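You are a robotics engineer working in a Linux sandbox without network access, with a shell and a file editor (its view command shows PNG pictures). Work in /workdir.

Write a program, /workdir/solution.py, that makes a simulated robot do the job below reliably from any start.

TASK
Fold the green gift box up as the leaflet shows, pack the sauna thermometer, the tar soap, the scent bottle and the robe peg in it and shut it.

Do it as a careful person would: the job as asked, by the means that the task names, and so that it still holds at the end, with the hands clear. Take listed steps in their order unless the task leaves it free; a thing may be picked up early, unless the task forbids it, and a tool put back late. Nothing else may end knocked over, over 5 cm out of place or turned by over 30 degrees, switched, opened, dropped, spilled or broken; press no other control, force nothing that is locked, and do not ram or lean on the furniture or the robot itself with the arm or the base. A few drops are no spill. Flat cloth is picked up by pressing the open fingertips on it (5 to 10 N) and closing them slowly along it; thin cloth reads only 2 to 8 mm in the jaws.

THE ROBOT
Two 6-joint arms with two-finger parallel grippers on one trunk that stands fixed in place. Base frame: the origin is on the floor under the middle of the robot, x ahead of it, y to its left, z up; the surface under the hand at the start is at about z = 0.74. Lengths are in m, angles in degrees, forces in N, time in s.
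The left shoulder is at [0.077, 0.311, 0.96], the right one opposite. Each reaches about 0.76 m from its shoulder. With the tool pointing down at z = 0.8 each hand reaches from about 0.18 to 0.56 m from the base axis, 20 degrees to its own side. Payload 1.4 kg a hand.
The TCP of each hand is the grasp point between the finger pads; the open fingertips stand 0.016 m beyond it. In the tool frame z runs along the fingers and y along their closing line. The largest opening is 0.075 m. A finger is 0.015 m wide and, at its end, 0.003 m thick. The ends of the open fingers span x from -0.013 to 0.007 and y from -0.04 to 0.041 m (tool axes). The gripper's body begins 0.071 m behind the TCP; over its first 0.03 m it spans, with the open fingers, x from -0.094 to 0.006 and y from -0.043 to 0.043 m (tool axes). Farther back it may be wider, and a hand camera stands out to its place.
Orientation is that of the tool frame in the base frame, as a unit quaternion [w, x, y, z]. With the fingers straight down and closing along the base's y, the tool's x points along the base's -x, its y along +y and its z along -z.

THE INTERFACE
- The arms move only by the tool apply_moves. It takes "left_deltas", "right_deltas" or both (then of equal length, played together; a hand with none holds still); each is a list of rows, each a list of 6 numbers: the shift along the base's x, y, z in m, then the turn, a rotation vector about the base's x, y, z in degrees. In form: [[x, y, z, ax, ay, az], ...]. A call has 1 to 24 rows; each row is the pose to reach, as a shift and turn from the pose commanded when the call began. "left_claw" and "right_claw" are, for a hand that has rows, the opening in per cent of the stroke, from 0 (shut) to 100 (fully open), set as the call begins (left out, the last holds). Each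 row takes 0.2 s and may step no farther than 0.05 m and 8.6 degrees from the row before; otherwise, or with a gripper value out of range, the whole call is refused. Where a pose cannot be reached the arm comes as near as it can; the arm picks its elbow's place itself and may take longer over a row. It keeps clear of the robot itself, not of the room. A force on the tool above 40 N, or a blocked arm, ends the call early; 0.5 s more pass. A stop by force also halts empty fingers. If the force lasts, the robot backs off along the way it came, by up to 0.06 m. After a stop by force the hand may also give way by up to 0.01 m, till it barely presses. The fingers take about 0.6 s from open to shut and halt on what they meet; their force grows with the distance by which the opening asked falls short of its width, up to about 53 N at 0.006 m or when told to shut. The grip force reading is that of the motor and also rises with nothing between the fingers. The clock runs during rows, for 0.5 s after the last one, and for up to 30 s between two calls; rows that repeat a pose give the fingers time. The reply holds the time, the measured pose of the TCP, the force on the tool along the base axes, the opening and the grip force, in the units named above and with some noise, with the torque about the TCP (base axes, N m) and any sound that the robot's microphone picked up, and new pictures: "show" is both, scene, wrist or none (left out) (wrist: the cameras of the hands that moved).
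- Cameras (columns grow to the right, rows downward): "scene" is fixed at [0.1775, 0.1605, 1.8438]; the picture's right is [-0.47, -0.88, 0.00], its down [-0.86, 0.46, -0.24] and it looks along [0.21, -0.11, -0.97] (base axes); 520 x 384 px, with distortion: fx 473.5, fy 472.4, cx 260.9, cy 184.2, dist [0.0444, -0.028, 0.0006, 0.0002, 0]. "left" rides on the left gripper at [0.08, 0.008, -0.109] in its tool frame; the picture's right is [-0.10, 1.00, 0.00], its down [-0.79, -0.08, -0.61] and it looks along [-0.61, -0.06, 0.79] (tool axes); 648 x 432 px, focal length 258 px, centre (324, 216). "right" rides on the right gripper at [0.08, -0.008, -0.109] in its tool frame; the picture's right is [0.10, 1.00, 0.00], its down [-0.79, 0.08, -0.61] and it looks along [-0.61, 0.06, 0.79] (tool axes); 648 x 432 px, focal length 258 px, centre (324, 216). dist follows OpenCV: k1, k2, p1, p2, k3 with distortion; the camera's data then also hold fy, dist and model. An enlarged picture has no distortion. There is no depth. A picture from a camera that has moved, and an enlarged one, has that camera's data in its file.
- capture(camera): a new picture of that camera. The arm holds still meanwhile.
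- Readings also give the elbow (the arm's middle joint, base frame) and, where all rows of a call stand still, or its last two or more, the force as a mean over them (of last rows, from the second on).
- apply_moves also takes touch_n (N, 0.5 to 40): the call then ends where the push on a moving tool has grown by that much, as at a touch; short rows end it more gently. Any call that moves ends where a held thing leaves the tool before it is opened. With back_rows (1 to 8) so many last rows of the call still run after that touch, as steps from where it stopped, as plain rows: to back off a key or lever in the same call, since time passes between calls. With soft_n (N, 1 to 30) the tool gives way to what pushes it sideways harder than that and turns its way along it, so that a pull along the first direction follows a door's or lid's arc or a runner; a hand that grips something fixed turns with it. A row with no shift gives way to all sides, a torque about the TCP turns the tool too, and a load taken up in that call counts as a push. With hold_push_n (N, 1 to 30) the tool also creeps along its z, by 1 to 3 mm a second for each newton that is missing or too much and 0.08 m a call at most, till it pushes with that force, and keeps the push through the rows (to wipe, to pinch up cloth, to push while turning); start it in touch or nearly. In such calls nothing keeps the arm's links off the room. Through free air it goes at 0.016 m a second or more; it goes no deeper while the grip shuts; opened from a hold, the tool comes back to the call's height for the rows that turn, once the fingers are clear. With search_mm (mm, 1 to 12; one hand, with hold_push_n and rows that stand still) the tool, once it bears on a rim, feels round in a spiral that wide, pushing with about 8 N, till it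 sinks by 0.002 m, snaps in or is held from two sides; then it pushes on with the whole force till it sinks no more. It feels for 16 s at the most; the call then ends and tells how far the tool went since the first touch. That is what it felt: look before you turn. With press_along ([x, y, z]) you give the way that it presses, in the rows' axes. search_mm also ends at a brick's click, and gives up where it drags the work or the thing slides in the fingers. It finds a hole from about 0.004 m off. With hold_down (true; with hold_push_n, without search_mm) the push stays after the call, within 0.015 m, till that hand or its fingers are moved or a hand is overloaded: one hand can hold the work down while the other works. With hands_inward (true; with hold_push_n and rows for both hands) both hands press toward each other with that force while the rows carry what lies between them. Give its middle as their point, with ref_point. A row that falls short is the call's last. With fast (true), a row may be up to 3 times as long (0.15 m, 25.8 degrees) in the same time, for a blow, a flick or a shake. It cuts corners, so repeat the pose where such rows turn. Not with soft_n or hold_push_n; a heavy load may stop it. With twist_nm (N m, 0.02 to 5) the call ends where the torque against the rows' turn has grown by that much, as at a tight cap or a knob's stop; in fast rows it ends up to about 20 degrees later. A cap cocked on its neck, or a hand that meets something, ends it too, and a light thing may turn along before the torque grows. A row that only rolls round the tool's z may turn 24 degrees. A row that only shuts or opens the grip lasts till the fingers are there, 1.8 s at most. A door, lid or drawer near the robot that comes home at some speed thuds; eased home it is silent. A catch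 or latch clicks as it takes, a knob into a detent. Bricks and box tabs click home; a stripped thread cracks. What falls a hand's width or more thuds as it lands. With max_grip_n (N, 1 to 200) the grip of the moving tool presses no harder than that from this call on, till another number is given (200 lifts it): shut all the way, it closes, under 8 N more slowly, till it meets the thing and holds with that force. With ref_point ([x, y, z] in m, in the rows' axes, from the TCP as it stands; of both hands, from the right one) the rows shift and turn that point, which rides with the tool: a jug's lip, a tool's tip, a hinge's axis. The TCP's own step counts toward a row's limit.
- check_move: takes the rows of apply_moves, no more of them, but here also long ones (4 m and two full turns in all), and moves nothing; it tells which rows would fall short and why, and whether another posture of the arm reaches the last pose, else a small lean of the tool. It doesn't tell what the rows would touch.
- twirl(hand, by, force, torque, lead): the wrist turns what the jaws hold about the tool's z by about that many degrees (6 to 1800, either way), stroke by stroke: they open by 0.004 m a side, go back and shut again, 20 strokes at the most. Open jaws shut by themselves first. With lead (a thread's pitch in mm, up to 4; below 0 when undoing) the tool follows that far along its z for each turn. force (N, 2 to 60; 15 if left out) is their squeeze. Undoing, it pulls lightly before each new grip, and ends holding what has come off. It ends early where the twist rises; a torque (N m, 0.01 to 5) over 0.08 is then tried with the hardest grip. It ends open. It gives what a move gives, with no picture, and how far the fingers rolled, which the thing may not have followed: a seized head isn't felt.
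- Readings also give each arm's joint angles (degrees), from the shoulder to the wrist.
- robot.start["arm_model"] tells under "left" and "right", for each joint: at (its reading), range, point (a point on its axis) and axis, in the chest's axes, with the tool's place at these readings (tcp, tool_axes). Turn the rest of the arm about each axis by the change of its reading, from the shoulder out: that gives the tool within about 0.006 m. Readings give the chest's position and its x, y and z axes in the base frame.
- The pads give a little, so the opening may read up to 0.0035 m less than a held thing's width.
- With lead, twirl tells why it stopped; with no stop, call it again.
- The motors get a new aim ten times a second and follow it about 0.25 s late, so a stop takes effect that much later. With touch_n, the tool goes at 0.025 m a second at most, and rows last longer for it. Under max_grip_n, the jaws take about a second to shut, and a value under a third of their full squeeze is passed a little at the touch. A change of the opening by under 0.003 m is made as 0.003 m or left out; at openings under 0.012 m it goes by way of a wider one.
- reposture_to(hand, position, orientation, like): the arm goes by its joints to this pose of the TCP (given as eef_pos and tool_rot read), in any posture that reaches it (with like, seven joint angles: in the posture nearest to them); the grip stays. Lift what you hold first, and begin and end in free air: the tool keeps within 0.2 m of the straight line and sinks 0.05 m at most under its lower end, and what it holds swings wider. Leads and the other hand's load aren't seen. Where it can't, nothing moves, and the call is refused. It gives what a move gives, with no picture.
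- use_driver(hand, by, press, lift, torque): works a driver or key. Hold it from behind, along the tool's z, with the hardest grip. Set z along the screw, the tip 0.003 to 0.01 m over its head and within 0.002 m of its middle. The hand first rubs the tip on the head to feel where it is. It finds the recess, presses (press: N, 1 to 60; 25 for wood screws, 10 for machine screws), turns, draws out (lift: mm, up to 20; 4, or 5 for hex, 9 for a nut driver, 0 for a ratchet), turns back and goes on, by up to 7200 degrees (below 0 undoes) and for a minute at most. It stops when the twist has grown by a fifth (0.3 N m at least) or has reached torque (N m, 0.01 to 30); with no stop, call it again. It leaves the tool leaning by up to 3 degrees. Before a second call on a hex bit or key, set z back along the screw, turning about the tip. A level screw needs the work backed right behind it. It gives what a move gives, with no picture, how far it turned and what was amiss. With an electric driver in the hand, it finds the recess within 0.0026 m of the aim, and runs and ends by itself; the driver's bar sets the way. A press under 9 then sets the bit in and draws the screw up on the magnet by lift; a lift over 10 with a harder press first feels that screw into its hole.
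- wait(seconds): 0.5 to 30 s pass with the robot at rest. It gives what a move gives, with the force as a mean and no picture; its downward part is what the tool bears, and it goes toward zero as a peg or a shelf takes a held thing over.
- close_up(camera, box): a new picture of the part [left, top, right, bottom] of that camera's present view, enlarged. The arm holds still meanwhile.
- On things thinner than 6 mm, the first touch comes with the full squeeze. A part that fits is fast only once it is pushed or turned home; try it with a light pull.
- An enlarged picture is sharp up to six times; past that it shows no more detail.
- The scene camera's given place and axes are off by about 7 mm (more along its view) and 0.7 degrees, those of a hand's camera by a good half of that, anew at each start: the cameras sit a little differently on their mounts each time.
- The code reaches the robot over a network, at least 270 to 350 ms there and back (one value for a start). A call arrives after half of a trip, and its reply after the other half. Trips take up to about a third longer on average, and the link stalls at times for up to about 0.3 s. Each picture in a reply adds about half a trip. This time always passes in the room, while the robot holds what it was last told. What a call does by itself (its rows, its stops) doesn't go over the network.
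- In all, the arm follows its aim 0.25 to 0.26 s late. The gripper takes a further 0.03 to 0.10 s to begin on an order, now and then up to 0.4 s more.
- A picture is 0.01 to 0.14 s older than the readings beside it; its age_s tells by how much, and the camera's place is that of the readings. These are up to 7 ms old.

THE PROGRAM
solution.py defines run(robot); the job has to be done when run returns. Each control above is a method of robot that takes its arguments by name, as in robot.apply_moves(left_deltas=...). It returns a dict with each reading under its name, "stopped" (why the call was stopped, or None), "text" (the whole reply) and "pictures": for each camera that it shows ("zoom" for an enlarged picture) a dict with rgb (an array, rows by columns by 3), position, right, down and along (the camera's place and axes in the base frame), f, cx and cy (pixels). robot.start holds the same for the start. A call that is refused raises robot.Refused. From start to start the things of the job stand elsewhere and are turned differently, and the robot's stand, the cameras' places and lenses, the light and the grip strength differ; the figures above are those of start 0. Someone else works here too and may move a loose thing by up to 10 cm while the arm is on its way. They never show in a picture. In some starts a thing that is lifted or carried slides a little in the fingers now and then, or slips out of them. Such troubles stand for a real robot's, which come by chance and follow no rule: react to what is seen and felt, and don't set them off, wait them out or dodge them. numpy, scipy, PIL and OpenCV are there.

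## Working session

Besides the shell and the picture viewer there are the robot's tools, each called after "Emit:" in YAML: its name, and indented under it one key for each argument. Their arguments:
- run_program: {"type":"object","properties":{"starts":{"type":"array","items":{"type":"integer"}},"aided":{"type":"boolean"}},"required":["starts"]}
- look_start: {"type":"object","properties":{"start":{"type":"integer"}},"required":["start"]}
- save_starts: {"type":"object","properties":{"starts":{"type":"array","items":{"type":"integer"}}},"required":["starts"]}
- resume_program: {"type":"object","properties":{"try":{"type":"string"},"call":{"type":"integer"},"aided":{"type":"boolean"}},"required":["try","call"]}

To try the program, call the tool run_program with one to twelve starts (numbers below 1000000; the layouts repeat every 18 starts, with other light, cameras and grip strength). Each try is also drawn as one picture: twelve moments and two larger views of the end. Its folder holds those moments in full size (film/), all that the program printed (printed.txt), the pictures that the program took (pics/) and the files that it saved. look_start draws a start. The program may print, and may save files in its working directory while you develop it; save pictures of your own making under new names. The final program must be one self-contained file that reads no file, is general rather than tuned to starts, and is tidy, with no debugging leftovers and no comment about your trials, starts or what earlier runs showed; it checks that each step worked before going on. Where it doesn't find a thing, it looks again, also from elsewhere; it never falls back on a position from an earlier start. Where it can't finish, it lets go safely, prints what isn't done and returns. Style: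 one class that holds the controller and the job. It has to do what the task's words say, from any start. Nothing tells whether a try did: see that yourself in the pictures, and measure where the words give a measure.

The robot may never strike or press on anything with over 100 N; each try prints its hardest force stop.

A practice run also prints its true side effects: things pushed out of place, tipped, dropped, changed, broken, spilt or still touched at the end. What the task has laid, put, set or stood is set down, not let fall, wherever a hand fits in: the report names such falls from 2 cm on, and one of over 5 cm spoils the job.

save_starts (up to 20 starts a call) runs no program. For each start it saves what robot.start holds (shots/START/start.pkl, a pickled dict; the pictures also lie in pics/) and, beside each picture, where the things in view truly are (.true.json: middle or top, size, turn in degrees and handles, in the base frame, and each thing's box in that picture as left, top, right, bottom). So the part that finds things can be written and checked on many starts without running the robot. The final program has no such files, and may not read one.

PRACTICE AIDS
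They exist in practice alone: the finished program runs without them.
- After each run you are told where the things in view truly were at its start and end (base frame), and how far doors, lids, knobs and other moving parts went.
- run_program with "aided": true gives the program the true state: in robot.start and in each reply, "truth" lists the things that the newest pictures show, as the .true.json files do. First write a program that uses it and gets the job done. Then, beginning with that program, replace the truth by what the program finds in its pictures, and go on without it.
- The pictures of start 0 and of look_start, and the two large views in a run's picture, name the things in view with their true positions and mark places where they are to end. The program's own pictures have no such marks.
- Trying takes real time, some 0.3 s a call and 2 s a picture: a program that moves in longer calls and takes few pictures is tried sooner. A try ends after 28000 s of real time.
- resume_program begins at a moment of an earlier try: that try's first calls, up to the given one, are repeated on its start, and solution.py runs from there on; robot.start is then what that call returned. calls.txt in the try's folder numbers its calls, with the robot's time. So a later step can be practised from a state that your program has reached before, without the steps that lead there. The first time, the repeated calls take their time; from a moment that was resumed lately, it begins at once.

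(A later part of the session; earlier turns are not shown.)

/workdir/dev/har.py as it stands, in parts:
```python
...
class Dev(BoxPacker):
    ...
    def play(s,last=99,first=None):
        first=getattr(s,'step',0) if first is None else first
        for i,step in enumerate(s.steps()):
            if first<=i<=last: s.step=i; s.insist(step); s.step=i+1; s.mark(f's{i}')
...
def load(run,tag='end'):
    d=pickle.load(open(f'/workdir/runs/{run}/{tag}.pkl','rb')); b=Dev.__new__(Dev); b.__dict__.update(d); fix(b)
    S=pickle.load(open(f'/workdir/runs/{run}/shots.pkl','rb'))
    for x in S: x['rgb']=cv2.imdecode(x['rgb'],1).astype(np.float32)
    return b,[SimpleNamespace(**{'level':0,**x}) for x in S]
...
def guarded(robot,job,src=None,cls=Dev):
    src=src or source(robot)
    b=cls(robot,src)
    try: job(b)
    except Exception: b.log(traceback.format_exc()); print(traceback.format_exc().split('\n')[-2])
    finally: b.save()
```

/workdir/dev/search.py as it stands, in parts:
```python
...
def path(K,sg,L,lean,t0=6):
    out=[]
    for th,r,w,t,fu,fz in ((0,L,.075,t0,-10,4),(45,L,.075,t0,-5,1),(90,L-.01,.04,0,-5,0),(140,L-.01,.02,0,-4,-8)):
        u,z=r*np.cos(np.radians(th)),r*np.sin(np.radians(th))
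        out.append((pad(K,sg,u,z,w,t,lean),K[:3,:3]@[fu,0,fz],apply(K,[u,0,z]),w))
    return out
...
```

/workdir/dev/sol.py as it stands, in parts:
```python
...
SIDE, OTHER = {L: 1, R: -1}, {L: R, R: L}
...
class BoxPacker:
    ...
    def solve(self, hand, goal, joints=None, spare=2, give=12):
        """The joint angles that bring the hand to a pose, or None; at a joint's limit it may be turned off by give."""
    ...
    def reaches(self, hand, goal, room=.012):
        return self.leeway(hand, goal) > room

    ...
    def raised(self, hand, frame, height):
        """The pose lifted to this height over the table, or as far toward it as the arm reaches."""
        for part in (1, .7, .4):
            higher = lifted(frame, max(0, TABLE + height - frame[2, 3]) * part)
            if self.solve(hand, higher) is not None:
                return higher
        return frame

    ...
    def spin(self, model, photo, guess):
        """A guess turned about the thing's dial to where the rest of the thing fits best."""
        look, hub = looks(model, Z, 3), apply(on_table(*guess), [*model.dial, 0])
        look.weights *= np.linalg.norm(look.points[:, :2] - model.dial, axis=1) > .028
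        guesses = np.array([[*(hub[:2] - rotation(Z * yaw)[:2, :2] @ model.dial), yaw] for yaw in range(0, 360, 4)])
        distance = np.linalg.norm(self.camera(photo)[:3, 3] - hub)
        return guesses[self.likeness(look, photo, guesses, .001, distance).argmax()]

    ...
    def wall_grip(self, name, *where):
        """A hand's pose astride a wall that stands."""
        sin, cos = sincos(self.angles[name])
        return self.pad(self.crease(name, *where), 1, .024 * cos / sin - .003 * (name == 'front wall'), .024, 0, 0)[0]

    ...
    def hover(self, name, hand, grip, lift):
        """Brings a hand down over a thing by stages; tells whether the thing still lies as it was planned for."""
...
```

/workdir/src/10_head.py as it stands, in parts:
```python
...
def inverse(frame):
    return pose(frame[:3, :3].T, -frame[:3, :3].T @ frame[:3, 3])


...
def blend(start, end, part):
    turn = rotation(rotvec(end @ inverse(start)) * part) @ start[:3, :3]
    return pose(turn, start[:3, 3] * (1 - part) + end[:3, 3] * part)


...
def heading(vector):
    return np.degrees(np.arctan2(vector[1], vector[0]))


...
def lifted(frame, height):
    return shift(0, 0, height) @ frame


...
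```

```bash
cd /workdir; cat > solution.py <<'E'
import sys; sys.path.insert(0,'/workdir/dev')
from har import *
def run(robot): guarded(robot, lambda b:b.play())
E
cp -r src bak/src_1940
```

```text
(no output)
```

Emit:
run_program:
  starts: [233,236,238,239,240,241,242,243,246,248]
  aided: true

```text
start 233: the program ran to its end; ended at 1452 s after 596 calls; force stops 0; side effects: none; picture: runs/122_start233/film.png
truly, at the start (base frame, m): green gift box middle [0.257, 0.26, 0.741], turned -121.0 degrees; green gift box inside top [0.258, 0.259, 0.743], turned -121.0 degrees; tar soap middle [0.196, 0.553, 0.752], turned -101.0 degrees; scent bottle middle [0.358, -0.057, 0.752], turned 43.0 degrees; robe peg middle [0.501, -0.034, 0.755], turned 138.0 degrees; leaflet middle [0.483, 0.5, 0.873], turned -47.0 degrees; green gift box left front ear middle [0.229, 0.423, 0.741], turned to -0.0 degrees (shut 90.0, open 0.0); green gift box left side middle [0.321, 0.368, 0.741], turned to 0.0 degrees (shut 90.0, open 0.0); green gift box left back ear middle [0.412, 0.314, 0.741], turned to 0.0 degrees (shut 90.0, open 0.0); green gift box front wall middle [0.166, 0.314, 0.741], turned to -0.0 degrees (shut 90.0, open 0.0); green gift box wall top middle [0.143, 0.328, 0.741], turned to -0.0 degrees (shut 90.0, open 0.0); green gift box inner wall middle [0.119, 0.342, 0.741], turned to -0.0 degrees (shut 90.0, open 0.0); green gift box back wall middle [0.348, 0.206, 0.741], turned to -0.0 degrees (shut 90.0, open 0.0); green gift box left lid wing middle [0.496, 0.252, 0.741], turned to 0.0 degrees (shut 90.0, open 0.0); green gift box right side middle [0.193, 0.152, 0.741], turned to 0.0 degrees (shut 90.0, open 0.0); green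 gift box lid middle [0.434, 0.155, 0.741], turned to 0.0 degrees (shut 90.0, open 0.0)
truly, at the end (base frame, m): green gift box middle [0.345, 0.002, 0.741], turned -180.0 degrees; leaflet middle [0.483, 0.5, 0.873], turned -47.0 degrees; green gift box wall top middle [0.345, 0.081, 0.791], turned to 73.7 degrees (shut 90.0, open 0.0); green gift box front wall middle [0.345, 0.084, 0.766], turned to 89.7 degrees (shut 90.0, open 0.0); green gift box inner wall middle [0.345, 0.077, 0.768], turned to 105.2 degrees (shut 90.0, open 0.0); green gift box back wall middle [0.345, -0.08, 0.766], turned to 87.6 degrees (shut 90.0, open 0.0); green gift box lid flap middle [0.345, 0.073, 0.764], turned to 85.0 degrees (shut 90.0, open 0.0); green gift box left front ear middle [0.416, 0.081, 0.765], turned to 89.6 degrees (shut 90.0, open 0.0); green gift box left back ear middle [0.419, -0.076, 0.765], turned to 89.5 degrees (shut 90.0, open 0.0); green gift box lid middle [0.345, -0.005, 0.786], turned to 94.7 degrees (shut 90.0, open 0.0)
truly, parts that move: green gift box left front ear turns from 90 (shut) to 0 (open) degrees: -0 at the start, -74.8 to 162.9 on the way, 89.6 at the end; green gift box left side turns from 90 (shut) to 0 (open) degrees: 0 at the start, 0 to 159.8 on the way, 91.5 at the end; green gift box left back ear turns from 90 (shut) to 0 (open) degrees: 0 at the start, -74.8 to 160 on the way, 89.5 at the end; green gift box front wall turns from 90 (shut) to 0 (open) degrees: -0 at the start, -0.9 to 90.6 on the way, 89.7 at the end; green gift box wall top turns from 90 (shut) to 0 (open) degrees: -0 at the start, -0.3 to 80.5 on the way, 73.7 at the end; green gift box inner wall turns from 90 (shut) to 0 (open) degrees: -0 at the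 start, -0.2 to 116.9 on the way, 105.2 at the end; green gift box back wall turns from 90 (shut) to 0 (open) degrees: -0 at the start, -1.5 to 90.5 on the way, 87.6 at the end; green gift box left lid wing turns from 90 (shut) to 0 (open) degrees: 0 at the start, 0 to 172 on the way, 99.8 at the end

start 236: the program ran to its end; ended at 1335 s after 578 calls; force stops 0; side effects: none; picture: runs/122_start236/film.png
truly, at the start (base frame, m): green gift box middle [0.35, 0.085, 0.741], turned 165.0 degrees; sauna thermometer middle [0.409, 0.457, 0.752], turned -136.0 degrees; green gift box inside top [0.349, 0.083, 0.743], turned 165.0 degrees; tar soap middle [0.53, 0.381, 0.752], turned 133.0 degrees; scent bottle middle [0.516, -0.092, 0.752], turned -89.0 degrees; robe peg middle [0.389, -0.323, 0.755], turned -73.0 degrees; green gift box lid flap middle [0.273, -0.207, 0.741], turned to 0.0 degrees (shut 90.0, open 0.0); green gift box left lid wing middle [0.408, -0.147, 0.741], turned to 0.0 degrees (shut 90.0, open 0.0); green gift box lid middle [0.297, -0.115, 0.741], turned to 0.0 degrees (shut 90.0, open 0.0); green gift box right front ear middle [0.255, 0.221, 0.741], turned to -0.0 degrees (shut 90.0, open 0.0); green gift box right lid wing middle [0.185, -0.088, 0.741], turned to 0.0 degrees (shut 90.0, open 0.0); green gift box inner wall middle [0.39, 0.24, 0.741], turned to -0.0 degrees (shut 90.0, open 0.0); green gift box wall top middle [0.383, 0.214, 0.741], turned to -0.0 degrees (shut 90.0, open 0.0); green gift box front wall middle [0.376, 0.187, 0.741], turned to -0.0 degrees (shut 90.0, open 0.0); green gift box left back ear middle [0.444, -0.049, 0.741], turned to 0.0 degrees (shut 90.0, open 0.0); green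 gift box back wall middle [0.323, -0.017, 0.741], turned to -0.0 degrees (shut 90.0, open 0.0)
truly, at the end (base frame, m): green gift box middle [0.356, 0.017, 0.741], turned -178.0 degrees; green gift box inside top [0.356, 0.015, 0.743], turned -178.0 degrees; green gift box wall top middle [0.353, 0.095, 0.79], turned to 82.4 degrees (shut 90.0, open 0.0); green gift box front wall middle [0.353, 0.099, 0.766], turned to 89.5 degrees (shut 90.0, open 0.0); green gift box inner wall middle [0.354, 0.092, 0.767], turned to 96.7 degrees (shut 90.0, open 0.0); green gift box back wall middle [0.359, -0.066, 0.766], turned to 87.5 degrees (shut 90.0, open 0.0); green gift box lid flap middle [0.354, 0.087, 0.764], turned to 85.0 degrees (shut 90.0, open 0.0); green gift box left back ear middle [0.433, -0.059, 0.765], turned to 89.5 degrees (shut 90.0, open 0.0); green gift box lid middle [0.356, 0.01, 0.786], turned to 94.7 degrees (shut 90.0, open 0.0)
truly, parts that move: green gift box lid flap turns from 90 (shut) to 0 (open) degrees: 0 at the start, 0 to 118.7 on the way, 85 at the end; green gift box left lid wing turns from 90 (shut) to 0 (open) degrees: 0 at the start, 0 to 168.3 on the way, 97.6 at the end; green gift box lid turns from 90 (shut) to 0 (open) degrees: 0 at the start, -0.4 to 94.9 on the way, 94.7 at the end; green gift box right front ear turns from 90 (shut) to 0 (open) degrees: -0 at the start, -76.7 to 162 on the way, 89.6 at the end; green gift box right lid wing turns from 90 (shut) to 0 (open) degrees: 0 at the start, 0 to 166.5 on the way, 95.5 at the end; green gift box inner wall turns from 90 (shut) to 0 (open) degrees: -0 at the start, -0.5 to 109.5 on the way, 96.7 at the end; green gift box wall top turns from 90 (shut) to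 0 (open) degrees: -0 at the start, -0.2 to 97.5 on the way, 82.4 at the end; green gift box front wall turns from 90 (shut) to 0 (open) degrees: -0 at the start, -1.3 to 90.6 on the way, 89.5 at the end

start 238: the program ran to its end; ended at 1289 s after 555 calls; force stops 0; side effects: none; picture: runs/122_start238/film.png
truly, at the start (base frame, m): green gift box middle [0.392, -0.123, 0.741], turned 171.0 degrees; sauna thermometer middle [0.467, 0.199, 0.752], turned -40.0 degrees; green gift box inside top [0.392, -0.125, 0.743], turned 171.0 degrees; tar soap middle [0.35, 0.219, 0.752], turned 15.0 degrees; scent bottle middle [0.566, -0.317, 0.752], turned 102.0 degrees; robe peg middle [0.469, -0.534, 0.755], turned 0.0 degrees; green gift box right front ear middle [0.284, 0.002, 0.741], turned to -0.0 degrees (shut 90.0, open 0.0); green gift box right side middle [0.268, -0.104, 0.741], turned to 0.0 degrees (shut 90.0, open 0.0); green gift box wall top middle [0.412, 0.008, 0.741], turned to -0.0 degrees (shut 90.0, open 0.0); green gift box inner wall middle [0.416, 0.035, 0.741], turned to -0.0 degrees (shut 90.0, open 0.0); green gift box front wall middle [0.408, -0.019, 0.741], turned to -0.0 degrees (shut 90.0, open 0.0); green gift box lid middle [0.361, -0.327, 0.741], turned to 0.0 degrees (shut 90.0, open 0.0); green gift box right lid wing middle [0.246, -0.313, 0.741], turned to 0.0 degrees (shut 90.0, open 0.0); green gift box back wall middle [0.376, -0.228, 0.741], turned to -0.0 degrees (shut 90.0, open 0.0); green gift box lid flap middle [0.347, -0.422, 0.741], turned to 0.0 degrees (shut 90.0, open 0.0); green gift box right back ear middle [0.252, -0.208, 0.741], turned to 0.0 degrees (shut 90.0, open 0.0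)
truly, at the end (base frame, m): green gift box middle [0.353, 0.02, 0.741], turned -177.0 degrees; green gift box wall top middle [0.349, 0.098, 0.79], turned to 84.7 degrees (shut 90.0, open 0.0); green gift box front wall middle [0.348, 0.101, 0.766], turned to 89.4 degrees (shut 90.0, open 0.0); green gift box inner wall middle [0.349, 0.094, 0.767], turned to 94.4 degrees (shut 90.0, open 0.0); green gift box back wall middle [0.357, -0.063, 0.766], turned to 87.6 degrees (shut 90.0, open 0.0); green gift box lid flap middle [0.349, 0.09, 0.763], turned to 84.8 degrees (shut 90.0, open 0.0); green gift box left back ear middle [0.431, -0.055, 0.765], turned to 89.5 degrees (shut 90.0, open 0.0); green gift box lid middle [0.353, 0.013, 0.786], turned to 94.9 degrees (shut 90.0, open 0.0)
truly, parts that move: green gift box right front ear turns from 90 (shut) to 0 (open) degrees: -0 at the start, -75 to 163.1 on the way, 89.6 at the end; green gift box right side turns from 90 (shut) to 0 (open) degrees: 0 at the start, 0 to 159.8 on the way, 90.5 at the end; green gift box wall top turns from 90 (shut) to 0 (open) degrees: -0 at the start, -0.3 to 97.8 on the way, 84.7 at the end; green gift box inner wall turns from 90 (shut) to 0 (open) degrees: -0 at the start, -0.5 to 110.5 on the way, 94.4 at the end; green gift box front wall turns from 90 (shut) to 0 (open) degrees: -0 at the start, -1.1 to 90.6 on the way, 89.4 at the end; green gift box lid turns from 90 (shut) to 0 (open) degrees: 0 at the start, -0.3 to 94.9 on the way, 94.9 at the end; green gift box right lid wing turns from 90 (shut) to 0 (open) degrees: 0 at the start, 0 to 164.6 on the way, 94.4 at the end; green gift box back wall turns from 90 (shut) to 0 (open) degrees: -0 at the start, -1.4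 to 90.5 on the way, 87.6 at the end

start 239: the program ran to its end; ended at 2338 s after 1097 calls; force stops 0; side effects: none; picture: runs/122_start239/film.png
truly, at the start (base frame, m): green gift box middle [0.439, 0.141, 0.741], turned 165.0 degrees; sauna thermometer middle [0.452, 0.487, 0.752], turned 131.0 degrees; green gift box inside top [0.438, 0.139, 0.743], turned 165.0 degrees; tar soap middle [0.349, 0.497, 0.752], turned -70.0 degrees; scent bottle middle [0.321, -0.305, 0.752], turned -9.0 degrees; robe peg middle [0.513, -0.332, 0.755], turned -39.0 degrees; green gift box lid middle [0.384, -0.058, 0.741], turned to 0.0 degrees (shut 90.0, open 0.0); green gift box lid flap middle [0.358, -0.151, 0.741], turned to 0.0 degrees (shut 90.0, open 0.0); green gift box right lid wing middle [0.272, -0.03, 0.741], turned to 0.0 degrees (shut 90.0, open 0.0); green gift box back wall middle [0.411, 0.039, 0.741], turned to -0.0 degrees (shut 90.0, open 0.0); green gift box right back ear middle [0.29, 0.073, 0.741], turned to 0.0 degrees (shut 90.0, open 0.0); green gift box left lid wing middle [0.494, -0.092, 0.741], turned to 0.0 degrees (shut 90.0, open 0.0); green gift box right front ear middle [0.346, 0.278, 0.741], turned to -0.0 degrees (shut 90.0, open 0.0); green gift box right side middle [0.318, 0.174, 0.741], turned to 0.0 degrees (shut 90.0, open 0.0); green gift box front wall middle [0.467, 0.243, 0.741], turned to -0.0 degrees (shut 90.0, open 0.0); green gift box wall top middle [0.474, 0.269, 0.741], turned to -0.0 degrees (shut 90.0, open 0.0)
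truly, at the end (base frame, m): green gift box middle [0.361, 0.002, 0.741], turned -180.0 degrees; green gift box inside top [0.361, 0.0, 0.743], turned -180.0 degrees; green gift box wall top middle [0.361, 0.08, 0.79], turned to 84.3 degrees (shut 90.0, open 0.0); green gift box front wall middle [0.361, 0.084, 0.766], turned to 89.4 degrees (shut 90.0, open 0.0); green gift box back wall middle [0.362, -0.081, 0.766], turned to 87.6 degrees (shut 90.0, open 0.0); green gift box inner wall middle [0.361, 0.076, 0.767], turned to 94.8 degrees (shut 90.0, open 0.0); green gift box lid flap middle [0.361, 0.072, 0.763], turned to 84.9 degrees (shut 90.0, open 0.0); green gift box left back ear middle [0.436, -0.076, 0.765], turned to 89.4 degrees (shut 90.0, open 0.0); green gift box lid middle [0.361, -0.005, 0.786], turned to 94.8 degrees (shut 90.0, open 0.0)
truly, parts that move: green gift box lid turns from 90 (shut) to 0 (open) degrees: 0 at the start, -0.4 to 94.9 on the way, 94.8 at the end; green gift box lid flap turns from 90 (shut) to 0 (open) degrees: 0 at the start, 0 to 122 on the way, 84.9 at the end; green gift box right lid wing turns from 90 (shut) to 0 (open) degrees: 0 at the start, 0 to 165.3 on the way, 95 at the end; green gift box back wall turns from 90 (shut) to 0 (open) degrees: -0 at the start, -1.5 to 90.6 on the way, 87.6 at the end; green gift box right back ear turns from 90 (shut) to 0 (open) degrees: 0 at the start, -76.3 to 162.8 on the way, 89.5 at the end; green gift box left lid wing turns from 90 (shut) to 0 (open) degrees: 0 at the start, 0 to 170.1 on the way, 98.5 at the end; green gift box right front ear turns from 90 (shut) to 0 (open) degrees: -0 at the start, -76.4 to 161.9 on the way, 89.6 at the end; green gift box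 right side turns from 90 (shut) to 0 (open) degrees: 0 at the start, 0 to 160.2 on the way, 91.4 at the end

start 240: the program ran to its end; ended at 1293 s after 554 calls; force stops 0; side effects: none; picture: runs/122_start240/film.png
truly, at the start (base frame, m): green gift box middle [0.339, 0.028, 0.741], turned -161.0 degrees; sauna thermometer middle [0.472, 0.338, 0.752], turned 115.0 degrees; green gift box inside top [0.339, 0.026, 0.743], turned -161.0 degrees; tar soap middle [0.53, 0.205, 0.752], turned -64.0 degrees; scent bottle middle [0.543, -0.381, 0.752], turned 51.0 degrees; robe peg middle [0.35, -0.356, 0.755], turned -102.0 degrees; green gift box front wall middle [0.304, 0.128, 0.741], turned to -0.0 degrees (shut 90.0, open 0.0); green gift box wall top middle [0.295, 0.154, 0.741], turned to -0.0 degrees (shut 90.0, open 0.0); green gift box inner wall middle [0.286, 0.179, 0.741], turned to -0.0 degrees (shut 90.0, open 0.0); green gift box left front ear middle [0.422, 0.17, 0.741], turned to -0.0 degrees (shut 90.0, open 0.0); green gift box right front ear middle [0.185, 0.088, 0.741], turned to -0.0 degrees (shut 90.0, open 0.0); green gift box left side middle [0.457, 0.069, 0.741], turned to 0.0 degrees (shut 90.0, open 0.0); green gift box right side middle [0.22, -0.013, 0.741], turned to 0.0 degrees (shut 90.0, open 0.0); green gift box right back ear middle [0.255, -0.113, 0.741], turned to 0.0 degrees (shut 90.0, open 0.0); green gift box right lid wing middle [0.298, -0.208, 0.741], turned to 0.0 degrees (shut 90.0, open 0.0); green gift box back wall middle [0.373, -0.072, 0.741], turned to -0.0 degrees (shut 90.0, open 0.0)
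truly, at the end (base frame, m): green gift box middle [0.351, -0.004, 0.741], turned 180.0 degrees; green gift box inside top [0.351, -0.006, 0.743], turned 180.0 degrees; green gift box back wall middle [0.35, -0.087, 0.766], turned to 87.6 degrees (shut 90.0, open 0.0); green gift box wall top middle [0.351, 0.074, 0.789], turned to 93.0 degrees (shut 90.0, open 0.0); green gift box front wall middle [0.351, 0.078, 0.766], turned to 89.4 degrees (shut 90.0, open 0.0); green gift box inner wall middle [0.351, 0.07, 0.766], turned to 86.1 degrees (shut 90.0, open 0.0); green gift box left back ear middle [0.424, -0.083, 0.765], turned to 89.5 degrees (shut 90.0, open 0.0); green gift box lid flap middle [0.351, 0.066, 0.763], turned to 84.8 degrees (shut 90.0, open 0.0); green gift box lid middle [0.351, -0.011, 0.786], turned to 94.9 degrees (shut 90.0, open 0.0)
truly, parts that move: green gift box front wall turns from 90 (shut) to 0 (open) degrees: -0 at the start, -1.3 to 90.6 on the way, 89.4 at the end; green gift box wall top turns from 90 (shut) to 0 (open) degrees: -0 at the start, -0.3 to 97.7 on the way, 93 at the end; green gift box inner wall turns from 90 (shut) to 0 (open) degrees: -0 at the start, -0.6 to 113.6 on the way, 86.1 at the end; green gift box left front ear turns from 90 (shut) to 0 (open) degrees: -0 at the start, -75.4 to 165.2 on the way, 89.6 at the end; green gift box right front ear turns from 90 (shut) to 0 (open) degrees: -0 at the start, -78.1 to 159.8 on the way, 89.6 at the end; green gift box left side turns from 90 (shut) to 0 (open) degrees: 0 at the start, 0 to 160 on the way, 91.4 at the end; green gift box right side turns from 90 (shut) to 0 (open) degrees: 0 at the start, 0 to 160.7 on the way, 91.5 at the end; green gift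 box right back ear turns from 90 (shut) to 0 (open) degrees: 0 at the start, -78 to 163.6 on the way, 89.5 at the end

start 241: the program ran to its end; ended at 1284 s after 556 calls; force stops 1, the hardest at 40 N; side effects: none; picture: runs/122_start241/film.png
truly, at the start (base frame, m): green gift box middle [0.347, 0.041, 0.741], turned -173.0 degrees; sauna thermometer middle [0.426, 0.404, 0.752], turned -173.0 degrees; green gift box inside top [0.347, 0.04, 0.743], turned -173.0 degrees; tar soap middle [0.325, 0.31, 0.752], turned -125.0 degrees; scent bottle middle [0.332, -0.353, 0.752], turned 179.0 degrees; robe peg middle [0.576, -0.272, 0.755], turned 136.0 degrees; green gift box front wall middle [0.334, 0.146, 0.741], turned to -0.0 degrees (shut 90.0, open 0.0); green gift box wall top middle [0.331, 0.174, 0.741], turned to -0.0 degrees (shut 90.0, open 0.0); green gift box inner wall middle [0.328, 0.2, 0.741], turned to -0.0 degrees (shut 90.0, open 0.0); green gift box right front ear middle [0.21, 0.134, 0.741], turned to -0.0 degrees (shut 90.0, open 0.0); green gift box right side middle [0.222, 0.027, 0.741], turned to 0.0 degrees (shut 90.0, open 0.0); green gift box left front ear middle [0.459, 0.162, 0.741], turned to -0.0 degrees (shut 90.0, open 0.0); green gift box left side middle [0.471, 0.056, 0.741], turned to 0.0 degrees (shut 90.0, open 0.0); green gift box back wall middle [0.359, -0.064, 0.741], turned to -0.0 degrees (shut 90.0, open 0.0); green gift box right back ear middle [0.234, -0.078, 0.741], turned to 0.0 degrees (shut 90.0, open 0.0); green gift box lid flap middle [0.381, -0.259, 0.741], turned to 0.0 degrees (shut 90.0, open 0.0)
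truly, at the end (base frame, m): green gift box middle [0.368, 0.004, 0.741], turned 179.0 degrees; green gift box inside top [0.368, 0.003, 0.743], turned 179.0 degrees; green gift box wall top middle [0.369, 0.083, 0.789], turned to 94.7 degrees (shut 90.0, open 0.0); green gift box front wall middle [0.369, 0.086, 0.766], turned to 89.4 degrees (shut 90.0, open 0.0); green gift box back wall middle [0.367, -0.078, 0.766], turned to 87.5 degrees (shut 90.0, open 0.0); green gift box inner wall middle [0.369, 0.079, 0.765], turned to 84.4 degrees (shut 90.0, open 0.0); green gift box lid flap middle [0.369, 0.074, 0.764], turned to 85.0 degrees (shut 90.0, open 0.0); green gift box left back ear middle [0.442, -0.075, 0.765], turned to 89.5 degrees (shut 90.0, open 0.0); green gift box lid middle [0.368, -0.003, 0.786], turned to 94.7 degrees (shut 90.0, open 0.0)
truly, parts that move: green gift box front wall turns from 90 (shut) to 0 (open) degrees: -0 at the start, -0.6 to 90.6 on the way, 89.4 at the end; green gift box wall top turns from 90 (shut) to 0 (open) degrees: -0 at the start, -0.2 to 97.4 on the way, 94.7 at the end; green gift box inner wall turns from 90 (shut) to 0 (open) degrees: -0 at the start, -0 to 110.3 on the way, 84.4 at the end; green gift box right front ear turns from 90 (shut) to 0 (open) degrees: -0 at the start, -74.7 to 161.7 on the way, 89.6 at the end; green gift box right side turns from 90 (shut) to 0 (open) degrees: 0 at the start, 0 to 159.8 on the way, 91.1 at the end; green gift box left front ear turns from 90 (shut) to 0 (open) degrees: -0 at the start, -72.6 to 161.5 on the way, 89.6 at the end; green gift box left side turns from 90 (shut) to 0 (open) degrees: 0 at the start, 0 to 159.3 on the way, 90.8 at the end; green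 gift box back wall turns from 90 (shut) to 0 (open) degrees: -0 at the start, -1.5 to 90.5 on the way, 87.5 at the end

start 242: the program ran to its end; ended at 1371 s after 572 calls; force stops 0; side effects: none; picture: runs/122_start242/film.png
truly, at the start (base frame, m): green gift box middle [0.41, 0.033, 0.741], turned -175.0 degrees; sauna thermometer middle [0.527, 0.305, 0.752], turned -162.0 degrees; green gift box inside top [0.41, 0.031, 0.743], turned -175.0 degrees; tar soap middle [0.351, 0.326, 0.752], turned 142.0 degrees; scent bottle middle [0.442, -0.377, 0.752], turned 161.0 degrees; robe peg middle [0.246, -0.259, 0.755], turned -102.0 degrees; green gift box right back ear middle [0.294, -0.083, 0.741], turned to 0.0 degrees (shut 90.0, open 0.0); green gift box right lid wing middle [0.314, -0.186, 0.741], turned to 0.0 degrees (shut 90.0, open 0.0); green gift box back wall middle [0.419, -0.072, 0.741], turned to -0.0 degrees (shut 90.0, open 0.0); green gift box right front ear middle [0.275, 0.129, 0.741], turned to -0.0 degrees (shut 90.0, open 0.0); green gift box lid middle [0.428, -0.172, 0.741], turned to 0.0 degrees (shut 90.0, open 0.0); green gift box right side middle [0.285, 0.022, 0.741], turned to 0.0 degrees (shut 90.0, open 0.0); green gift box wall top middle [0.398, 0.166, 0.741], turned to -0.0 degrees (shut 90.0, open 0.0); green gift box front wall middle [0.4, 0.139, 0.741], turned to -0.0 degrees (shut 90.0, open 0.0); green gift box inner wall middle [0.395, 0.193, 0.741], turned to -0.0 degrees (shut 90.0, open 0.0); green gift box lid flap middle [0.437, -0.268, 0.741], turned to 0.0 degrees (shut 90.0, open 0.0)
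truly, at the end (base frame, m): green gift box middle [0.337, 0.009, 0.741], turned -180.0 degrees; green gift box inside top [0.337, 0.008, 0.743], turned -180.0 degrees; green gift box wall top middle [0.336, 0.088, 0.789], turned to 93.5 degrees (shut 90.0, open 0.0); green gift box front wall middle [0.336, 0.091, 0.766], turned to 89.4 degrees (shut 90.0, open 0.0); green gift box inner wall middle [0.336, 0.084, 0.766], turned to 85.6 degrees (shut 90.0, open 0.0); green gift box back wall middle [0.338, -0.073, 0.766], turned to 87.5 degrees (shut 90.0, open 0.0); green gift box lid flap middle [0.336, 0.08, 0.764], turned to 85.0 degrees (shut 90.0, open 0.0); green gift box lid middle [0.337, 0.002, 0.786], turned to 94.7 degrees (shut 90.0, open 0.0)
truly, parts that move: green gift box right back ear turns from 90 (shut) to 0 (open) degrees: 0 at the start, -75.6 to 162.2 on the way, 89.5 at the end; green gift box right lid wing turns from 90 (shut) to 0 (open) degrees: 0 at the start, 0 to 162.5 on the way, 93.4 at the end; green gift box back wall turns from 90 (shut) to 0 (open) degrees: -0 at the start, -1.4 to 90.6 on the way, 87.5 at the end; green gift box right front ear turns from 90 (shut) to 0 (open) degrees: -0 at the start, -75.7 to 162.7 on the way, 89.6 at the end; green gift box lid turns from 90 (shut) to 0 (open) degrees: 0 at the start, -0.5 to 94.9 on the way, 94.7 at the end; green gift box right side turns from 90 (shut) to 0 (open) degrees: 0 at the start, 0 to 160 on the way, 91.2 at the end; green gift box wall top turns from 90 (shut) to 0 (open) degrees: -0 at the start, -0.3 to 97.7 on the way, 93.5 at the end; green gift box front wall turns from 90 (shut) to 0 (open) degrees: -0 at the start, -0.6 to 90.7 on the way, 89.4 at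 the end

start 243: the program ran to its end; ended at 1397 s after 600 calls; force stops 2, the hardest at 40 N; side effects: none; picture: runs/122_start243/film.png
truly, at the start (base frame, m): green gift box middle [0.319, -0.081, 0.741], turned -179.0 degrees; sauna thermometer middle [0.419, 0.393, 0.752], turned -154.0 degrees; green gift box inside top [0.319, -0.083, 0.743], turned -179.0 degrees; tar soap middle [0.307, 0.306, 0.752], turned -5.0 degrees; scent bottle middle [0.532, -0.308, 0.752], turned -69.0 degrees; robe peg middle [0.352, -0.49, 0.755], turned -126.0 degrees; green gift box inner wall middle [0.315, 0.079, 0.741], turned to 0.0 degrees (shut 90.0, open 0.0); green gift box wall top middle [0.316, 0.052, 0.741], turned to -0.0 degrees (shut 90.0, open 0.0); green gift box front wall middle [0.317, 0.025, 0.741], turned to -0.0 degrees (shut 90.0, open 0.0); green gift box left front ear middle [0.442, 0.029, 0.741], turned to -0.0 degrees (shut 90.0, open 0.0); green gift box lid flap middle [0.327, -0.383, 0.741], turned to 0.0 degrees (shut 90.0, open 0.0); green gift box left side middle [0.445, -0.078, 0.741], turned to 0.0 degrees (shut 90.0, open 0.0); green gift box right side middle [0.194, -0.084, 0.741], turned to 0.0 degrees (shut 90.0, open 0.0); green gift box lid middle [0.325, -0.287, 0.741], turned to 0.0 degrees (shut 90.0, open 0.0); green gift box right lid wing middle [0.209, -0.293, 0.741], turned to 0.0 degrees (shut 90.0, open 0.0); green gift box back wall middle [0.322, -0.187, 0.741], turned to -0.0 degrees (shut 90.0, open 0.0)
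truly, at the end (base frame, m): green gift box middle [0.343, 0.001, 0.741], turned -180.0 degrees; green gift box inside top [0.343, 0.0, 0.743], turned -180.0 degrees; green gift box wall top middle [0.342, 0.08, 0.789], turned to 93.4 degrees (shut 90.0, open 0.0); green gift box front wall middle [0.342, 0.083, 0.766], turned to 89.4 degrees (shut 90.0, open 0.0); green gift box back wall middle [0.343, -0.081, 0.766], turned to 87.6 degrees (shut 90.0, open 0.0); green gift box inner wall middle [0.342, 0.076, 0.766], turned to 85.8 degrees (shut 90.0, open 0.0); green gift box lid flap middle [0.342, 0.072, 0.763], turned to 84.9 degrees (shut 90.0, open 0.0); green gift box lid middle [0.343, -0.006, 0.786], turned to 94.8 degrees (shut 90.0, open 0.0)
truly, parts that move: green gift box inner wall turns from 90 (shut) to 0 (open) degrees: 0 at the start, -0.4 to 111.4 on the way, 85.8 at the end; green gift box wall top turns from 90 (shut) to 0 (open) degrees: -0 at the start, -0.3 to 97.9 on the way, 93.4 at the end; green gift box front wall turns from 90 (shut) to 0 (open) degrees: -0 at the start, -1.4 to 90.7 on the way, 89.4 at the end; green gift box left front ear turns from 90 (shut) to 0 (open) degrees: -0 at the start, -75.4 to 166.4 on the way, 89.6 at the end; green gift box lid flap turns from 90 (shut) to 0 (open) degrees: 0 at the start, 0 to 122.8 on the way, 84.9 at the end; green gift box left side turns from 90 (shut) to 0 (open) degrees: 0 at the start, 0 to 160 on the way, 91.4 at the end; green gift box right side turns from 90 (shut) to 0 (open) degrees: 0 at the start, 0 to 161 on the way, 91.5 at the end; green gift box lid turns from 90 (shut) to 0 (open) degrees: 0 at the start, -0.4 to 94.9 on the way, 94.8 at the end

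start 246: the program ran to its end; ended at 1229 s after 530 calls; force stops 0; side effects: none; picture: runs/122_start246/film.png
truly, at the start (base frame, m): green gift box middle [0.404, 0.191, 0.741], turned -172.0 degrees; sauna thermometer middle [0.599, 0.398, 0.752], turned 109.0 degrees; green gift box inside top [0.404, 0.189, 0.743], turned -172.0 degrees; tar soap middle [0.409, 0.433, 0.752], turned -102.0 degrees; scent bottle middle [0.44, -0.223, 0.752], turned 104.0 degrees; robe peg middle [0.558, -0.327, 0.755], turned 171.0 degrees; green gift box right lid wing middle [0.318, -0.033, 0.741], turned to 0.0 degrees (shut 90.0, open 0.0); green gift box right back ear middle [0.294, 0.069, 0.741], turned to 0.0 degrees (shut 90.0, open 0.0); green gift box right front ear middle [0.265, 0.28, 0.741], turned to -0.0 degrees (shut 90.0, open 0.0); green gift box right side middle [0.28, 0.174, 0.741], turned to 0.0 degrees (shut 90.0, open 0.0); green gift box front wall middle [0.39, 0.295, 0.741], turned to -0.0 degrees (shut 90.0, open 0.0); green gift box lid middle [0.432, -0.014, 0.741], turned to 0.0 degrees (shut 90.0, open 0.0); green gift box wall top middle [0.386, 0.323, 0.741], turned to -0.0 degrees (shut 90.0, open 0.0); green gift box lid flap middle [0.445, -0.109, 0.741], turned to 0.0 degrees (shut 90.0, open 0.0); green gift box inner wall middle [0.383, 0.349, 0.741], turned to -0.0 degrees (shut 90.0, open 0.0); green gift box back wall middle [0.419, 0.086, 0.741], turned to -0.0 degrees (shut 90.0, open 0.0)
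truly, at the end (base frame, m): green gift box middle [0.368, 0.007, 0.741], turned 180.0 degrees; green gift box wall top middle [0.368, 0.085, 0.79], turned to 84.6 degrees (shut 90.0, open 0.0); green gift box front wall middle [0.368, 0.089, 0.766], turned to 89.4 degrees (shut 90.0, open 0.0); green gift box inner wall middle [0.368, 0.081, 0.767], turned to 94.5 degrees (shut 90.0, open 0.0); green gift box lid flap middle [0.368, 0.077, 0.764], turned to 84.9 degrees (shut 90.0, open 0.0); green gift box back wall middle [0.368, -0.076, 0.766], turned to 87.6 degrees (shut 90.0, open 0.0); green gift box left back ear middle [0.442, -0.072, 0.766], turned to 89.4 degrees (shut 90.0, open 0.0)
truly, parts that move: green gift box right lid wing turns from 90 (shut) to 0 (open) degrees: 0 at the start, 0 to 162.4 on the way, 93.2 at the end; green gift box right back ear turns from 90 (shut) to 0 (open) degrees: 0 at the start, -72.8 to 163.4 on the way, 89.5 at the end; green gift box right front ear turns from 90 (shut) to 0 (open) degrees: -0 at the start, -72.9 to 165.4 on the way, 89.6 at the end; green gift box right side turns from 90 (shut) to 0 (open) degrees: 0 at the start, 0 to 159.2 on the way, 91.1 at the end; green gift box front wall turns from 90 (shut) to 0 (open) degrees: -0 at the start, -0.1 to 90.6 on the way, 89.4 at the end; green gift box lid turns from 90 (shut) to 0 (open) degrees: 0 at the start, -0.3 to 94.9 on the way, 94.8 at the end; green gift box wall top turns from 90 (shut) to 0 (open) degrees: -0 at the start, -0.2 to 96.6 on the way, 84.6 at the end; green gift box lid flap turns from 90 (shut) to 0 (open) degrees: 0 at the start, 0 to 124.1 on the way, 84.9 at the end

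start 248: the program ran to its end; ended at 1255 s after 538 calls; force stops 0; side effects: none; picture: runs/122_start248/film.png
truly, at the start (base frame, m): green gift box middle [0.365, -0.029, 0.741], turned -174.0 degrees; sauna thermometer middle [0.694, 0.162, 0.752], turned 120.0 degrees; green gift box inside top [0.365, -0.031, 0.743], turned -174.0 degrees; tar soap middle [0.257, 0.306, 0.752], turned -16.0 degrees; scent bottle middle [0.486, -0.429, 0.752], turned 154.0 degrees; robe peg middle [0.285, -0.439, 0.755], turned 101.0 degrees; green gift box right front ear middle [0.229, 0.064, 0.742], turned to 0.0 degrees (shut 90.0, open 0.0); green gift box front wall middle [0.354, 0.076, 0.742], turned to 0.0 degrees (shut 90.0, open 0.0); green gift box right side middle [0.24, -0.042, 0.741], turned to 0.0 degrees (shut 90.0, open 0.0); green gift box wall top middle [0.351, 0.103, 0.742], turned to 0.0 degrees (shut 90.0, open 0.0); green gift box inner wall middle [0.348, 0.13, 0.742], turned to 0.0 degrees (shut 90.0, open 0.0); green gift box right lid wing middle [0.272, -0.25, 0.741], turned to 0.0 degrees (shut 90.0, open 0.0); green gift box lid middle [0.386, -0.234, 0.742], turned to -0.0 degrees (shut 90.0, open 0.0); green gift box back wall middle [0.376, -0.134, 0.741], turned to 0.0 degrees (shut 90.0, open 0.0); green gift box right back ear middle [0.251, -0.147, 0.741], turned to 0.0 degrees (shut 90.0, open 0.0); green gift box lid flap middle [0.396, -0.33, 0.742], turned to 0.0 degrees (shut 90.0, open 0.0)
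truly, at the end (base frame, m): green gift box middle [0.349, -0.001, 0.741], turned 179.0 degrees; green gift box inside top [0.349, -0.003, 0.743], turned 179.0 degrees; green gift box wall top middle [0.35, 0.077, 0.79], turned to 85.7 degrees (shut 90.0, open 0.0); green gift box front wall middle [0.35, 0.081, 0.766], turned to 89.4 degrees (shut 90.0, open 0.0); green gift box back wall middle [0.348, -0.084, 0.766], turned to 87.5 degrees (shut 90.0, open 0.0); green gift box inner wall middle [0.35, 0.074, 0.766], turned to 93.4 degrees (shut 90.0, open 0.0); green gift box lid flap middle [0.349, 0.069, 0.764], turned to 85.0 degrees (shut 90.0, open 0.0); green gift box lid middle [0.349, -0.008, 0.786], turned to 94.7 degrees (shut 90.0, open 0.0)
truly, parts that move: green gift box right front ear turns from 90 (shut) to 0 (open) degrees: 0 at the start, -76.9 to 160.7 on the way, 89.6 at the end; green gift box front wall turns from 90 (shut) to 0 (open) degrees: 0 at the start, -0.6 to 90.6 on the way, 89.4 at the end; green gift box right side turns from 90 (shut) to 0 (open) degrees: 0 at the start, 0 to 160.4 on the way, 91.4 at the end; green gift box wall top turns from 90 (shut) to 0 (open) degrees: 0 at the start, -0.2 to 97.3 on the way, 85.7 at the end; green gift box inner wall turns from 90 (shut) to 0 (open) degrees: 0 at the start, 0 to 108.2 on the way, 93.4 at the end; green gift box right lid wing turns from 90 (shut) to 0 (open) degrees: 0 at the start, 0 to 163.4 on the way, 93.9 at the end; green gift box lid turns from 90 (shut) to 0 (open) degrees: -0 at the start, -0.5 to 94.9 on the way, 94.7 at the end; green gift box back wall turns from 90 (shut) to 0 (open) degrees: 0 at the start, -1.4 to 90.6 on the way, 87.5 at the end
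```

```bash
cd /workdir; for d in runs/122_*; do echo "== $(basename $d) clicks $(grep -o 'click' $d/log.txt | wc -l) $(grep MARK $d/log.txt | sed 's/\[\([0-9]*\) .*MARK \(.*\)/\2@\1/' | grep 's1@\|s6@\|s7@\|s11@\|s15@\|end' | tr '\n' ' ')"; grep "TROUBLE\|Unfinished\|Error\|thud\|crack" $d/log.txt | grep -v "^  " | sed 's/achieve:[0-9]*>//g; s/attempt:[0-9]*>//g; s/<lambda>:[0-9]*>//g; s/>go:[0-9]*//; s/>move:[0-9]*>send:[0-9]*//; s/; the commanded pose is now the measured one//; s/(the readings are from after the stop)//' | cut -c1-150 | head -8; done; tools/wl 122_start233 330 385 | grep -v "check err" | cut -c1-120
```

```text
== 122_start233 clicks 2 s1@99 s6@287 s7@356 s11@460 s15@561 end@596 
== 122_start236 clicks 2 s1@114 s6@277 s7@362 s11@466 s15@543 end@578 
== 122_start238 clicks 2 s1@109 s6@279 s7@340 s11@443 s15@520 end@555 
== 122_start239 clicks 2 s1@95 s6@820 s7@881 s11@985 s15@1062 end@1097 
[144 361s] TROUBLE a pose is out of the left hand's reach | shift_box:1256>move:575
[158 384s] TROUBLE the box is not where it was | shift_box:1250>approach:1267>check_box:1034
[174 419s] TROUBLE a pose is out of the left hand's reach | shift_box:1256>move:575
[188 441s] TROUBLE the box is not where it was | shift_box:1250>approach:1267>check_box:1034
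[204 476s] TROUBLE a pose is out of the left hand's reach | shift_box:1256>move:575
[218 498s] TROUBLE the box is not where it was | shift_box:1250>approach:1267>check_box:1034
[234 533s] TROUBLE a pose is out of the left hand's reach | shift_box:1256>move:575
[248 555s] TROUBLE the box is not where it was | shift_box:1250>approach:1267>check_box:1034
== 122_start240 clicks 2 s1@111 s6@274 s7@339 s11@443 s15@519 end@554 
== 122_start241 clicks 2 s1@111 s6@265 s7@326 s11@445 s15@521 end@556 
[377 886s] TROUBLE stopped in row 1 (right hand): the force on the tool passed its limit at 40 N  | fold:1549>nip:1469>send:605
== 122_start242 clicks 2 s1@125 s6@279 s7@340 s11@443 s15@537 end@572 
[450 1088s] TROUBLE stopped in row 5 (left hand): the held thing left the tool | bring:1396>carry:1337>send:605
== 122_start243 clicks 2 s1@109 s6@287 s7@348 s11@489 s15@565 end@600 
[167 408s] TROUBLE stopped in row 1 (right hand): the force on the tool passed its limit at 40 N  | fold:1549>nip:1469>send:605
[421 988s] TROUBLE stopped in row 7 (left hand): the force on the tool passed its limit at 40 N  | fold:1554>sweep:1513>step:1495>send:605
== 122_start246 clicks 2 s1@80 s6@242 s7@303 s11@407 s15@495 end@530 
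== 122_start248 clicks 2 s1@79 s6@234 s7@295 s11@399 s15@503 end@538 
[436 1030s] TROUBLE stopped in row 5 (left hand): the held thing left the tool | bring:1396>carry:1337>send:605
330 roll14 wt=68 b[1 -3] l[0 0 0]w12F10
331 roll15 wt=71 b[1 -3] l[1 -1 -1]w8F8
332 roll16 wt=73 iw=107 b[1 -3] l[2 -3 -1]w11F17
333 roll17 b[1 -3] l[1 0 0]w16F5
334 roll14 wt=71 iw=108 b[1 -3] l[1 0 0]w12F11
335 roll15 wt=80 iw=101 b[1 -3] l[2 -2 -1]w9F9
336 842s] TEXT ['heard: click, click'] rows 4 <genexpr>:1859>fold_front:1750>act:1747>roll_front:1716>go_front:1621
336 roll16 b[1 -3] l[3 -3 0]w11F18
337 roll17 b[1 -3] l[0 2 1]w16F5
338 roll14 wt=78 iw=102 b[1 -3] l[0 -1 1]w11F11
339 roll15 wt=79 b[1 -3] l[1 -2 0]w9F9
340 roll16 b[1 -3] l[2 -3 1]w11F18
341 roll17 b[1 -3] l[0 -1 0]w16F4
342 roll20 b[1 -3] l[0 -2 2]w24F5
343 roll21 b[1 -3] l[0 -1 -1]w24F3
344 roll22 b[0 -3] r[0 -1 0]w0F2
349 868s] seen 0.409,0.024,180 e-1,3,0.1 front=90 wt=78(+7) iw=100
352 pres29 b[1 -3] l[3 -4 1]w0F26
353 pres30 b[1 -3] l[1 -2 -1]w0F2
356 885s] seen 0.409,0.024,180 e-0,3,0.2 
356 885s] MARK s7
359 shif51 b[0 -3] l[1 -2 1]w30F1
360 shif52 iw=102 b[0 -4] l[1 -2 0]w9F3
361 shif53 b[61 -212] l[0 -3 0]w9F3
362 shif55 b[-2 -3] l[1 -3 0]w28F3
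363 shif56 b[-2 -3] l[0 -3 -1]w28F3
366 909s] seen 0.347,0.233,179 e-1,1,0.2 
369 nip:67 b[1 -1] l[6 -2 2]w65F26
370 nip:68 b[0 -1] l[1 -2 2]w63F21
371 nip:69 b[-1 -1] l[2 -2 2]w58F22
372 nip:71 fw=10 b[-2 0] l[4 1 1]w42F16
373 nip:73 b[-2 -1] l[1 0 0]w74F2
376 930s] seen 0.349,0.233,180 e-0,1,0.1 fw=10
379 swee12 b[1 -1] r[3 1 0]w0F21
380 swee13 b[1 -1] l[0 3 3]w75F12 r[0 1 1]w0F25
381 swee19 fw=26 b[1 -1] l[-1 2 3]w75F9 r[0 1 1]w0F24
382 swee19 fw=67 b[1 -1] l[-8 1 3]w75F9 r[0 1 1]w0F23
383 swee23 fw=129 b[1 -1] l[8 2 2]w30F6 r[0 1 1]w0F19
384 swee23 fw=165 b[1 -1] l[4 1 1]w30F5 r[-1 1 0]w0F16
385 swee23 fw=172 b[1 -1] l[5 2 -1]w30F9 r[-1 1 0]w0F14
```

```bash
cd /workdir; for d in runs/122_*; do echo "$(basename $d | cut -c10-) $(sed -n '/heard: click/,$p' $d/log.txt | grep -o '~ [a-z_:]*[0-9]* .*wt=[0-9]*' | sed 's/~ //; s/ .*wt=/=/' | tr '\n' ' ') | $(grep '~ pres' $d/log.txt | head -1 | sed 's/.*b\[/b[/')"; done; tools/wl 122_start239 128 176 | grep -v "let_" | cut -c1-150; grep -n "MARK s[2345]" runs/122_start239/log.txt;  tools/wl 122_start243 412 423 | cut -c1-150
```

```text
233 roll14=78 roll15=79  | b[1 -3] l[3 -4 1]w0F26
236 roll16=80 roll15=84  | b[1 -1] l[3 -3 -2]w0F23
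238 roll16=80 roll15=82 shut14=84  | b[1 -1] l[4 -5 0]w0F22
239 roll16=80 roll15=88 roll17=87  | b[1 0] l[2 -3 -2]w0F21
240 roll15=82 roll15=84 roll17=83 pres29=88 shut14=95 shut17=93  | b[2 -1] l[4 -1 -2]w0F22
241 roll16=81 roll15=91 roll17=89 shut12=87 shut14=95  | b[0 0] l[1 -3 -4]w0F22
242 roll16=80 roll15=86 roll17=86 shut14=95  | b[1 0] l[4 -5 0]w0F23
243 roll16=80 roll15=82 pres29=85 shut12=86 shut14=93  | b[2 -1] l[4 -4 0]w0F24
246 roll16=81 roll15=90 roll17=88  | b[0 -1] l[2 -3 -3]w0F21
248 roll16=79 roll15=90 roll16=93 roll17=91  | b[1 1] l[3 -3 -3]w0F23
128 swee13 b[0 0] l[0 1 0]w75F12 r[4 -2 2]w0F23
129 swee19 fs=32 b[0 0] l[1 1 5]w75F12 r[4 -2 2]w0F23
130 swee19 fs=82 b[0 0] l[1 -1 1]w75F12 r[4 -2 2]w0F24
131 swee23 fs=127 b[0 0] l[6 -1 -3]w31F7 r[2 -1 2]w0F19
132 swee23 fs=145 ffe=-22 fbe=-22 b[0 0] l[-2 1 4]w31F18 r[1 0 2]w0F14
134 swee34 fs=90 ffe=-37 fbe=-37 b[0 0] l[1 -1 0]w30F5 r[2 -2 2]w0F11
135 swee36 b[0 0] r[2 -1 2]w0F4
138 344s] seen 0.371,0.030,184 e0,0,0.1 fs=90 ffe=-37 fbe=-37
138 344s] MARK s3
140 351s] check err 4,9,-0.0
141 shif51 b[0 0] l[0 0 -2]w30F7
142 shif52 b[2 0] l[1 -1 -3]w2F7
143 shif53 b[-7 -16] l[1 -1 -1]w2F8
144 shif55 b[3 1] l[2 -2 -4]w28F5
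144 361s] TROUBLE a pose is out of the left hand's reach | attempt:1851><lambda>:1260>shift_box:1256>go:608>move:575
156 378s] seen 0.310,0.157,184 e20,-20,-0.6 ns=0(+124) nfe=0(+17)
158 384s] check err -17,-132,-8.9
158 384s] TROUBLE the box is not where it was | attempt:1851><lambda>:1260>shift_box:1250>approach:1267>check_box:1034
168 402s] seen 0.316,0.161,186 e0,-0,0.1 
170 408s] check err -9,-5,-0.8
171 shif51 b[0 1] l[1 0 -1]w30F2
172 shif52 fs=90 b[1 1] l[2 0 -2]w2F2
173 shif53 b[-48 118] l[1 -1 0]w2F5
174 shif55 b[3 -3] l[1 -1 0]w28F7
174 419s] TROUBLE a pose is out of the left hand's reach | attempt:1851><lambda>:1260>shift_box:1256>go:608>move:575
38:[98 248s] MARK s2
62:[138 344s] MARK s3
516:[736 1499s] MARK s4
540:[779 1604s] MARK s5
412 nip:69 b[2 0] r[3 2 2]w59F24
413 nip:71 nw=16 b[1 -1] r[1 2 0]w41F19
414 nip:73 b[1 -1] r[-1 -1 0]w75F4
417 976s] seen 0.384,0.243,179 e0,-0,0.0 nw=16
419 983s] check err 4,-3,0.3
420 swee12 b[0 0] r[2 0 2]w0F20
421 988s] TEXT ['stopped in row 7 (left hand): the force on the tool passed its limit at 40 N (the readings are from after the stop); the commanded po
421 swee13 b[0 0] l[0 0 0]w75F2 r[0 0 0]w0F1
421 988s] TROUBLE stopped in row 7 (left hand): the force on the tool passed its limit at 40 N (the readings are from after the stop); the commanded p
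422 let_69 b[0 0] l[0 0 0]w75F1
423 let_72 b[0 0] l[0 0 0]w75F4
```

```bash
cd /workdir; cat > /tmp/a.py <<'E'
from har import *
b,S=load('122_start239','s3')
print(b.box[:2,3],heading(b.box[:,0]),b.stations['near side'][:2,3],heading(b.stations['near side'][:,0]))
target=b.stations['near side']; self=b
walls=['far side']
for part, lean, hand, wall, along, finger in product((1, .5, .25), (0, 17, -17), SIDE, walls, (0, -.045, .045), (1, -1)):
    start, end = self.wall_grip(wall, along, finger, lean), blend(self.box, target, part)
    stops = [blend(self.box, end, part) @ inverse(self.box) @ start for part in (0, .33, .67, 1)]
    if all(self.reaches(hand, lifted(stop, up), .005) for stop in stops[::3] for up in (0, .04)): break
print(part,lean,hand,along,finger,start[:3,3])
j=None
for s in stops+[lifted(stops[-1],u) for u in (.02,.04,.056)]:
    j=b.solve(hand,s,j); print(j,b.solve(hand,s))
r=b.raised(hand,stops[-1],.08); print(r[:3,3],b.solve(hand,r), b.arms[hand].limits.T, b.arms[hand].offset)
E
tools/py /tmp/a.py
```

```text
[0.3705 0.0295] -175.67941316099464 [0.379 0.046] 173.0
1 0 left 0 1 [0.4719 0.0371 0.764 ]
[ 36.364   68.5972  43.0238  68.3725  89.9954 -49.2877] [ 36.364   68.5972  43.0238  68.3725  89.9954 -49.2877]
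[ 36.4643  69.0122  42.2002  68.7806  89.9954 -52.9234] [ 36.4643  69.0123  42.2     68.7808  89.9954 -52.9234]
[ 36.5801  69.233   41.7619  68.9982  89.9954 -56.6565] [ 36.5801  69.2323  41.7631  68.9973  89.9954 -56.6566]
[ 36.7016  69.2409  41.7463  69.0089  89.9953 -60.2704] [ 36.7016  69.2357  41.7565  69.0015  89.9954 -60.2707]
[ 36.7016  68.3246  38.9962  72.6721  89.9954 -60.2709] [ 36.7016  68.3261  38.9932  72.6742  89.9954 -60.2708]
[ 36.7016  68.0561  34.98    76.9573  89.9954 -60.2708] [ 36.7016  68.0552  34.9816  76.9562  89.9954 -60.2708]
[ 36.7075  67.543   32.3301  79.8094  90.0065 -60.3122] [ 36.7075  67.5429  32.3301  79.8096  90.0065 -60.3124]
[0.4799 0.0336 0.82  ] [ 36.7075  67.5429  32.3301  79.8096  90.0065 -60.3124] [[-148.  -88.   30.  -88.    2. -118.]
 [ 173.  118.  175.   88.  178.  118.]] [0.1417 0.0723 0.3301 2.4145 2.5331 1.7535]
```

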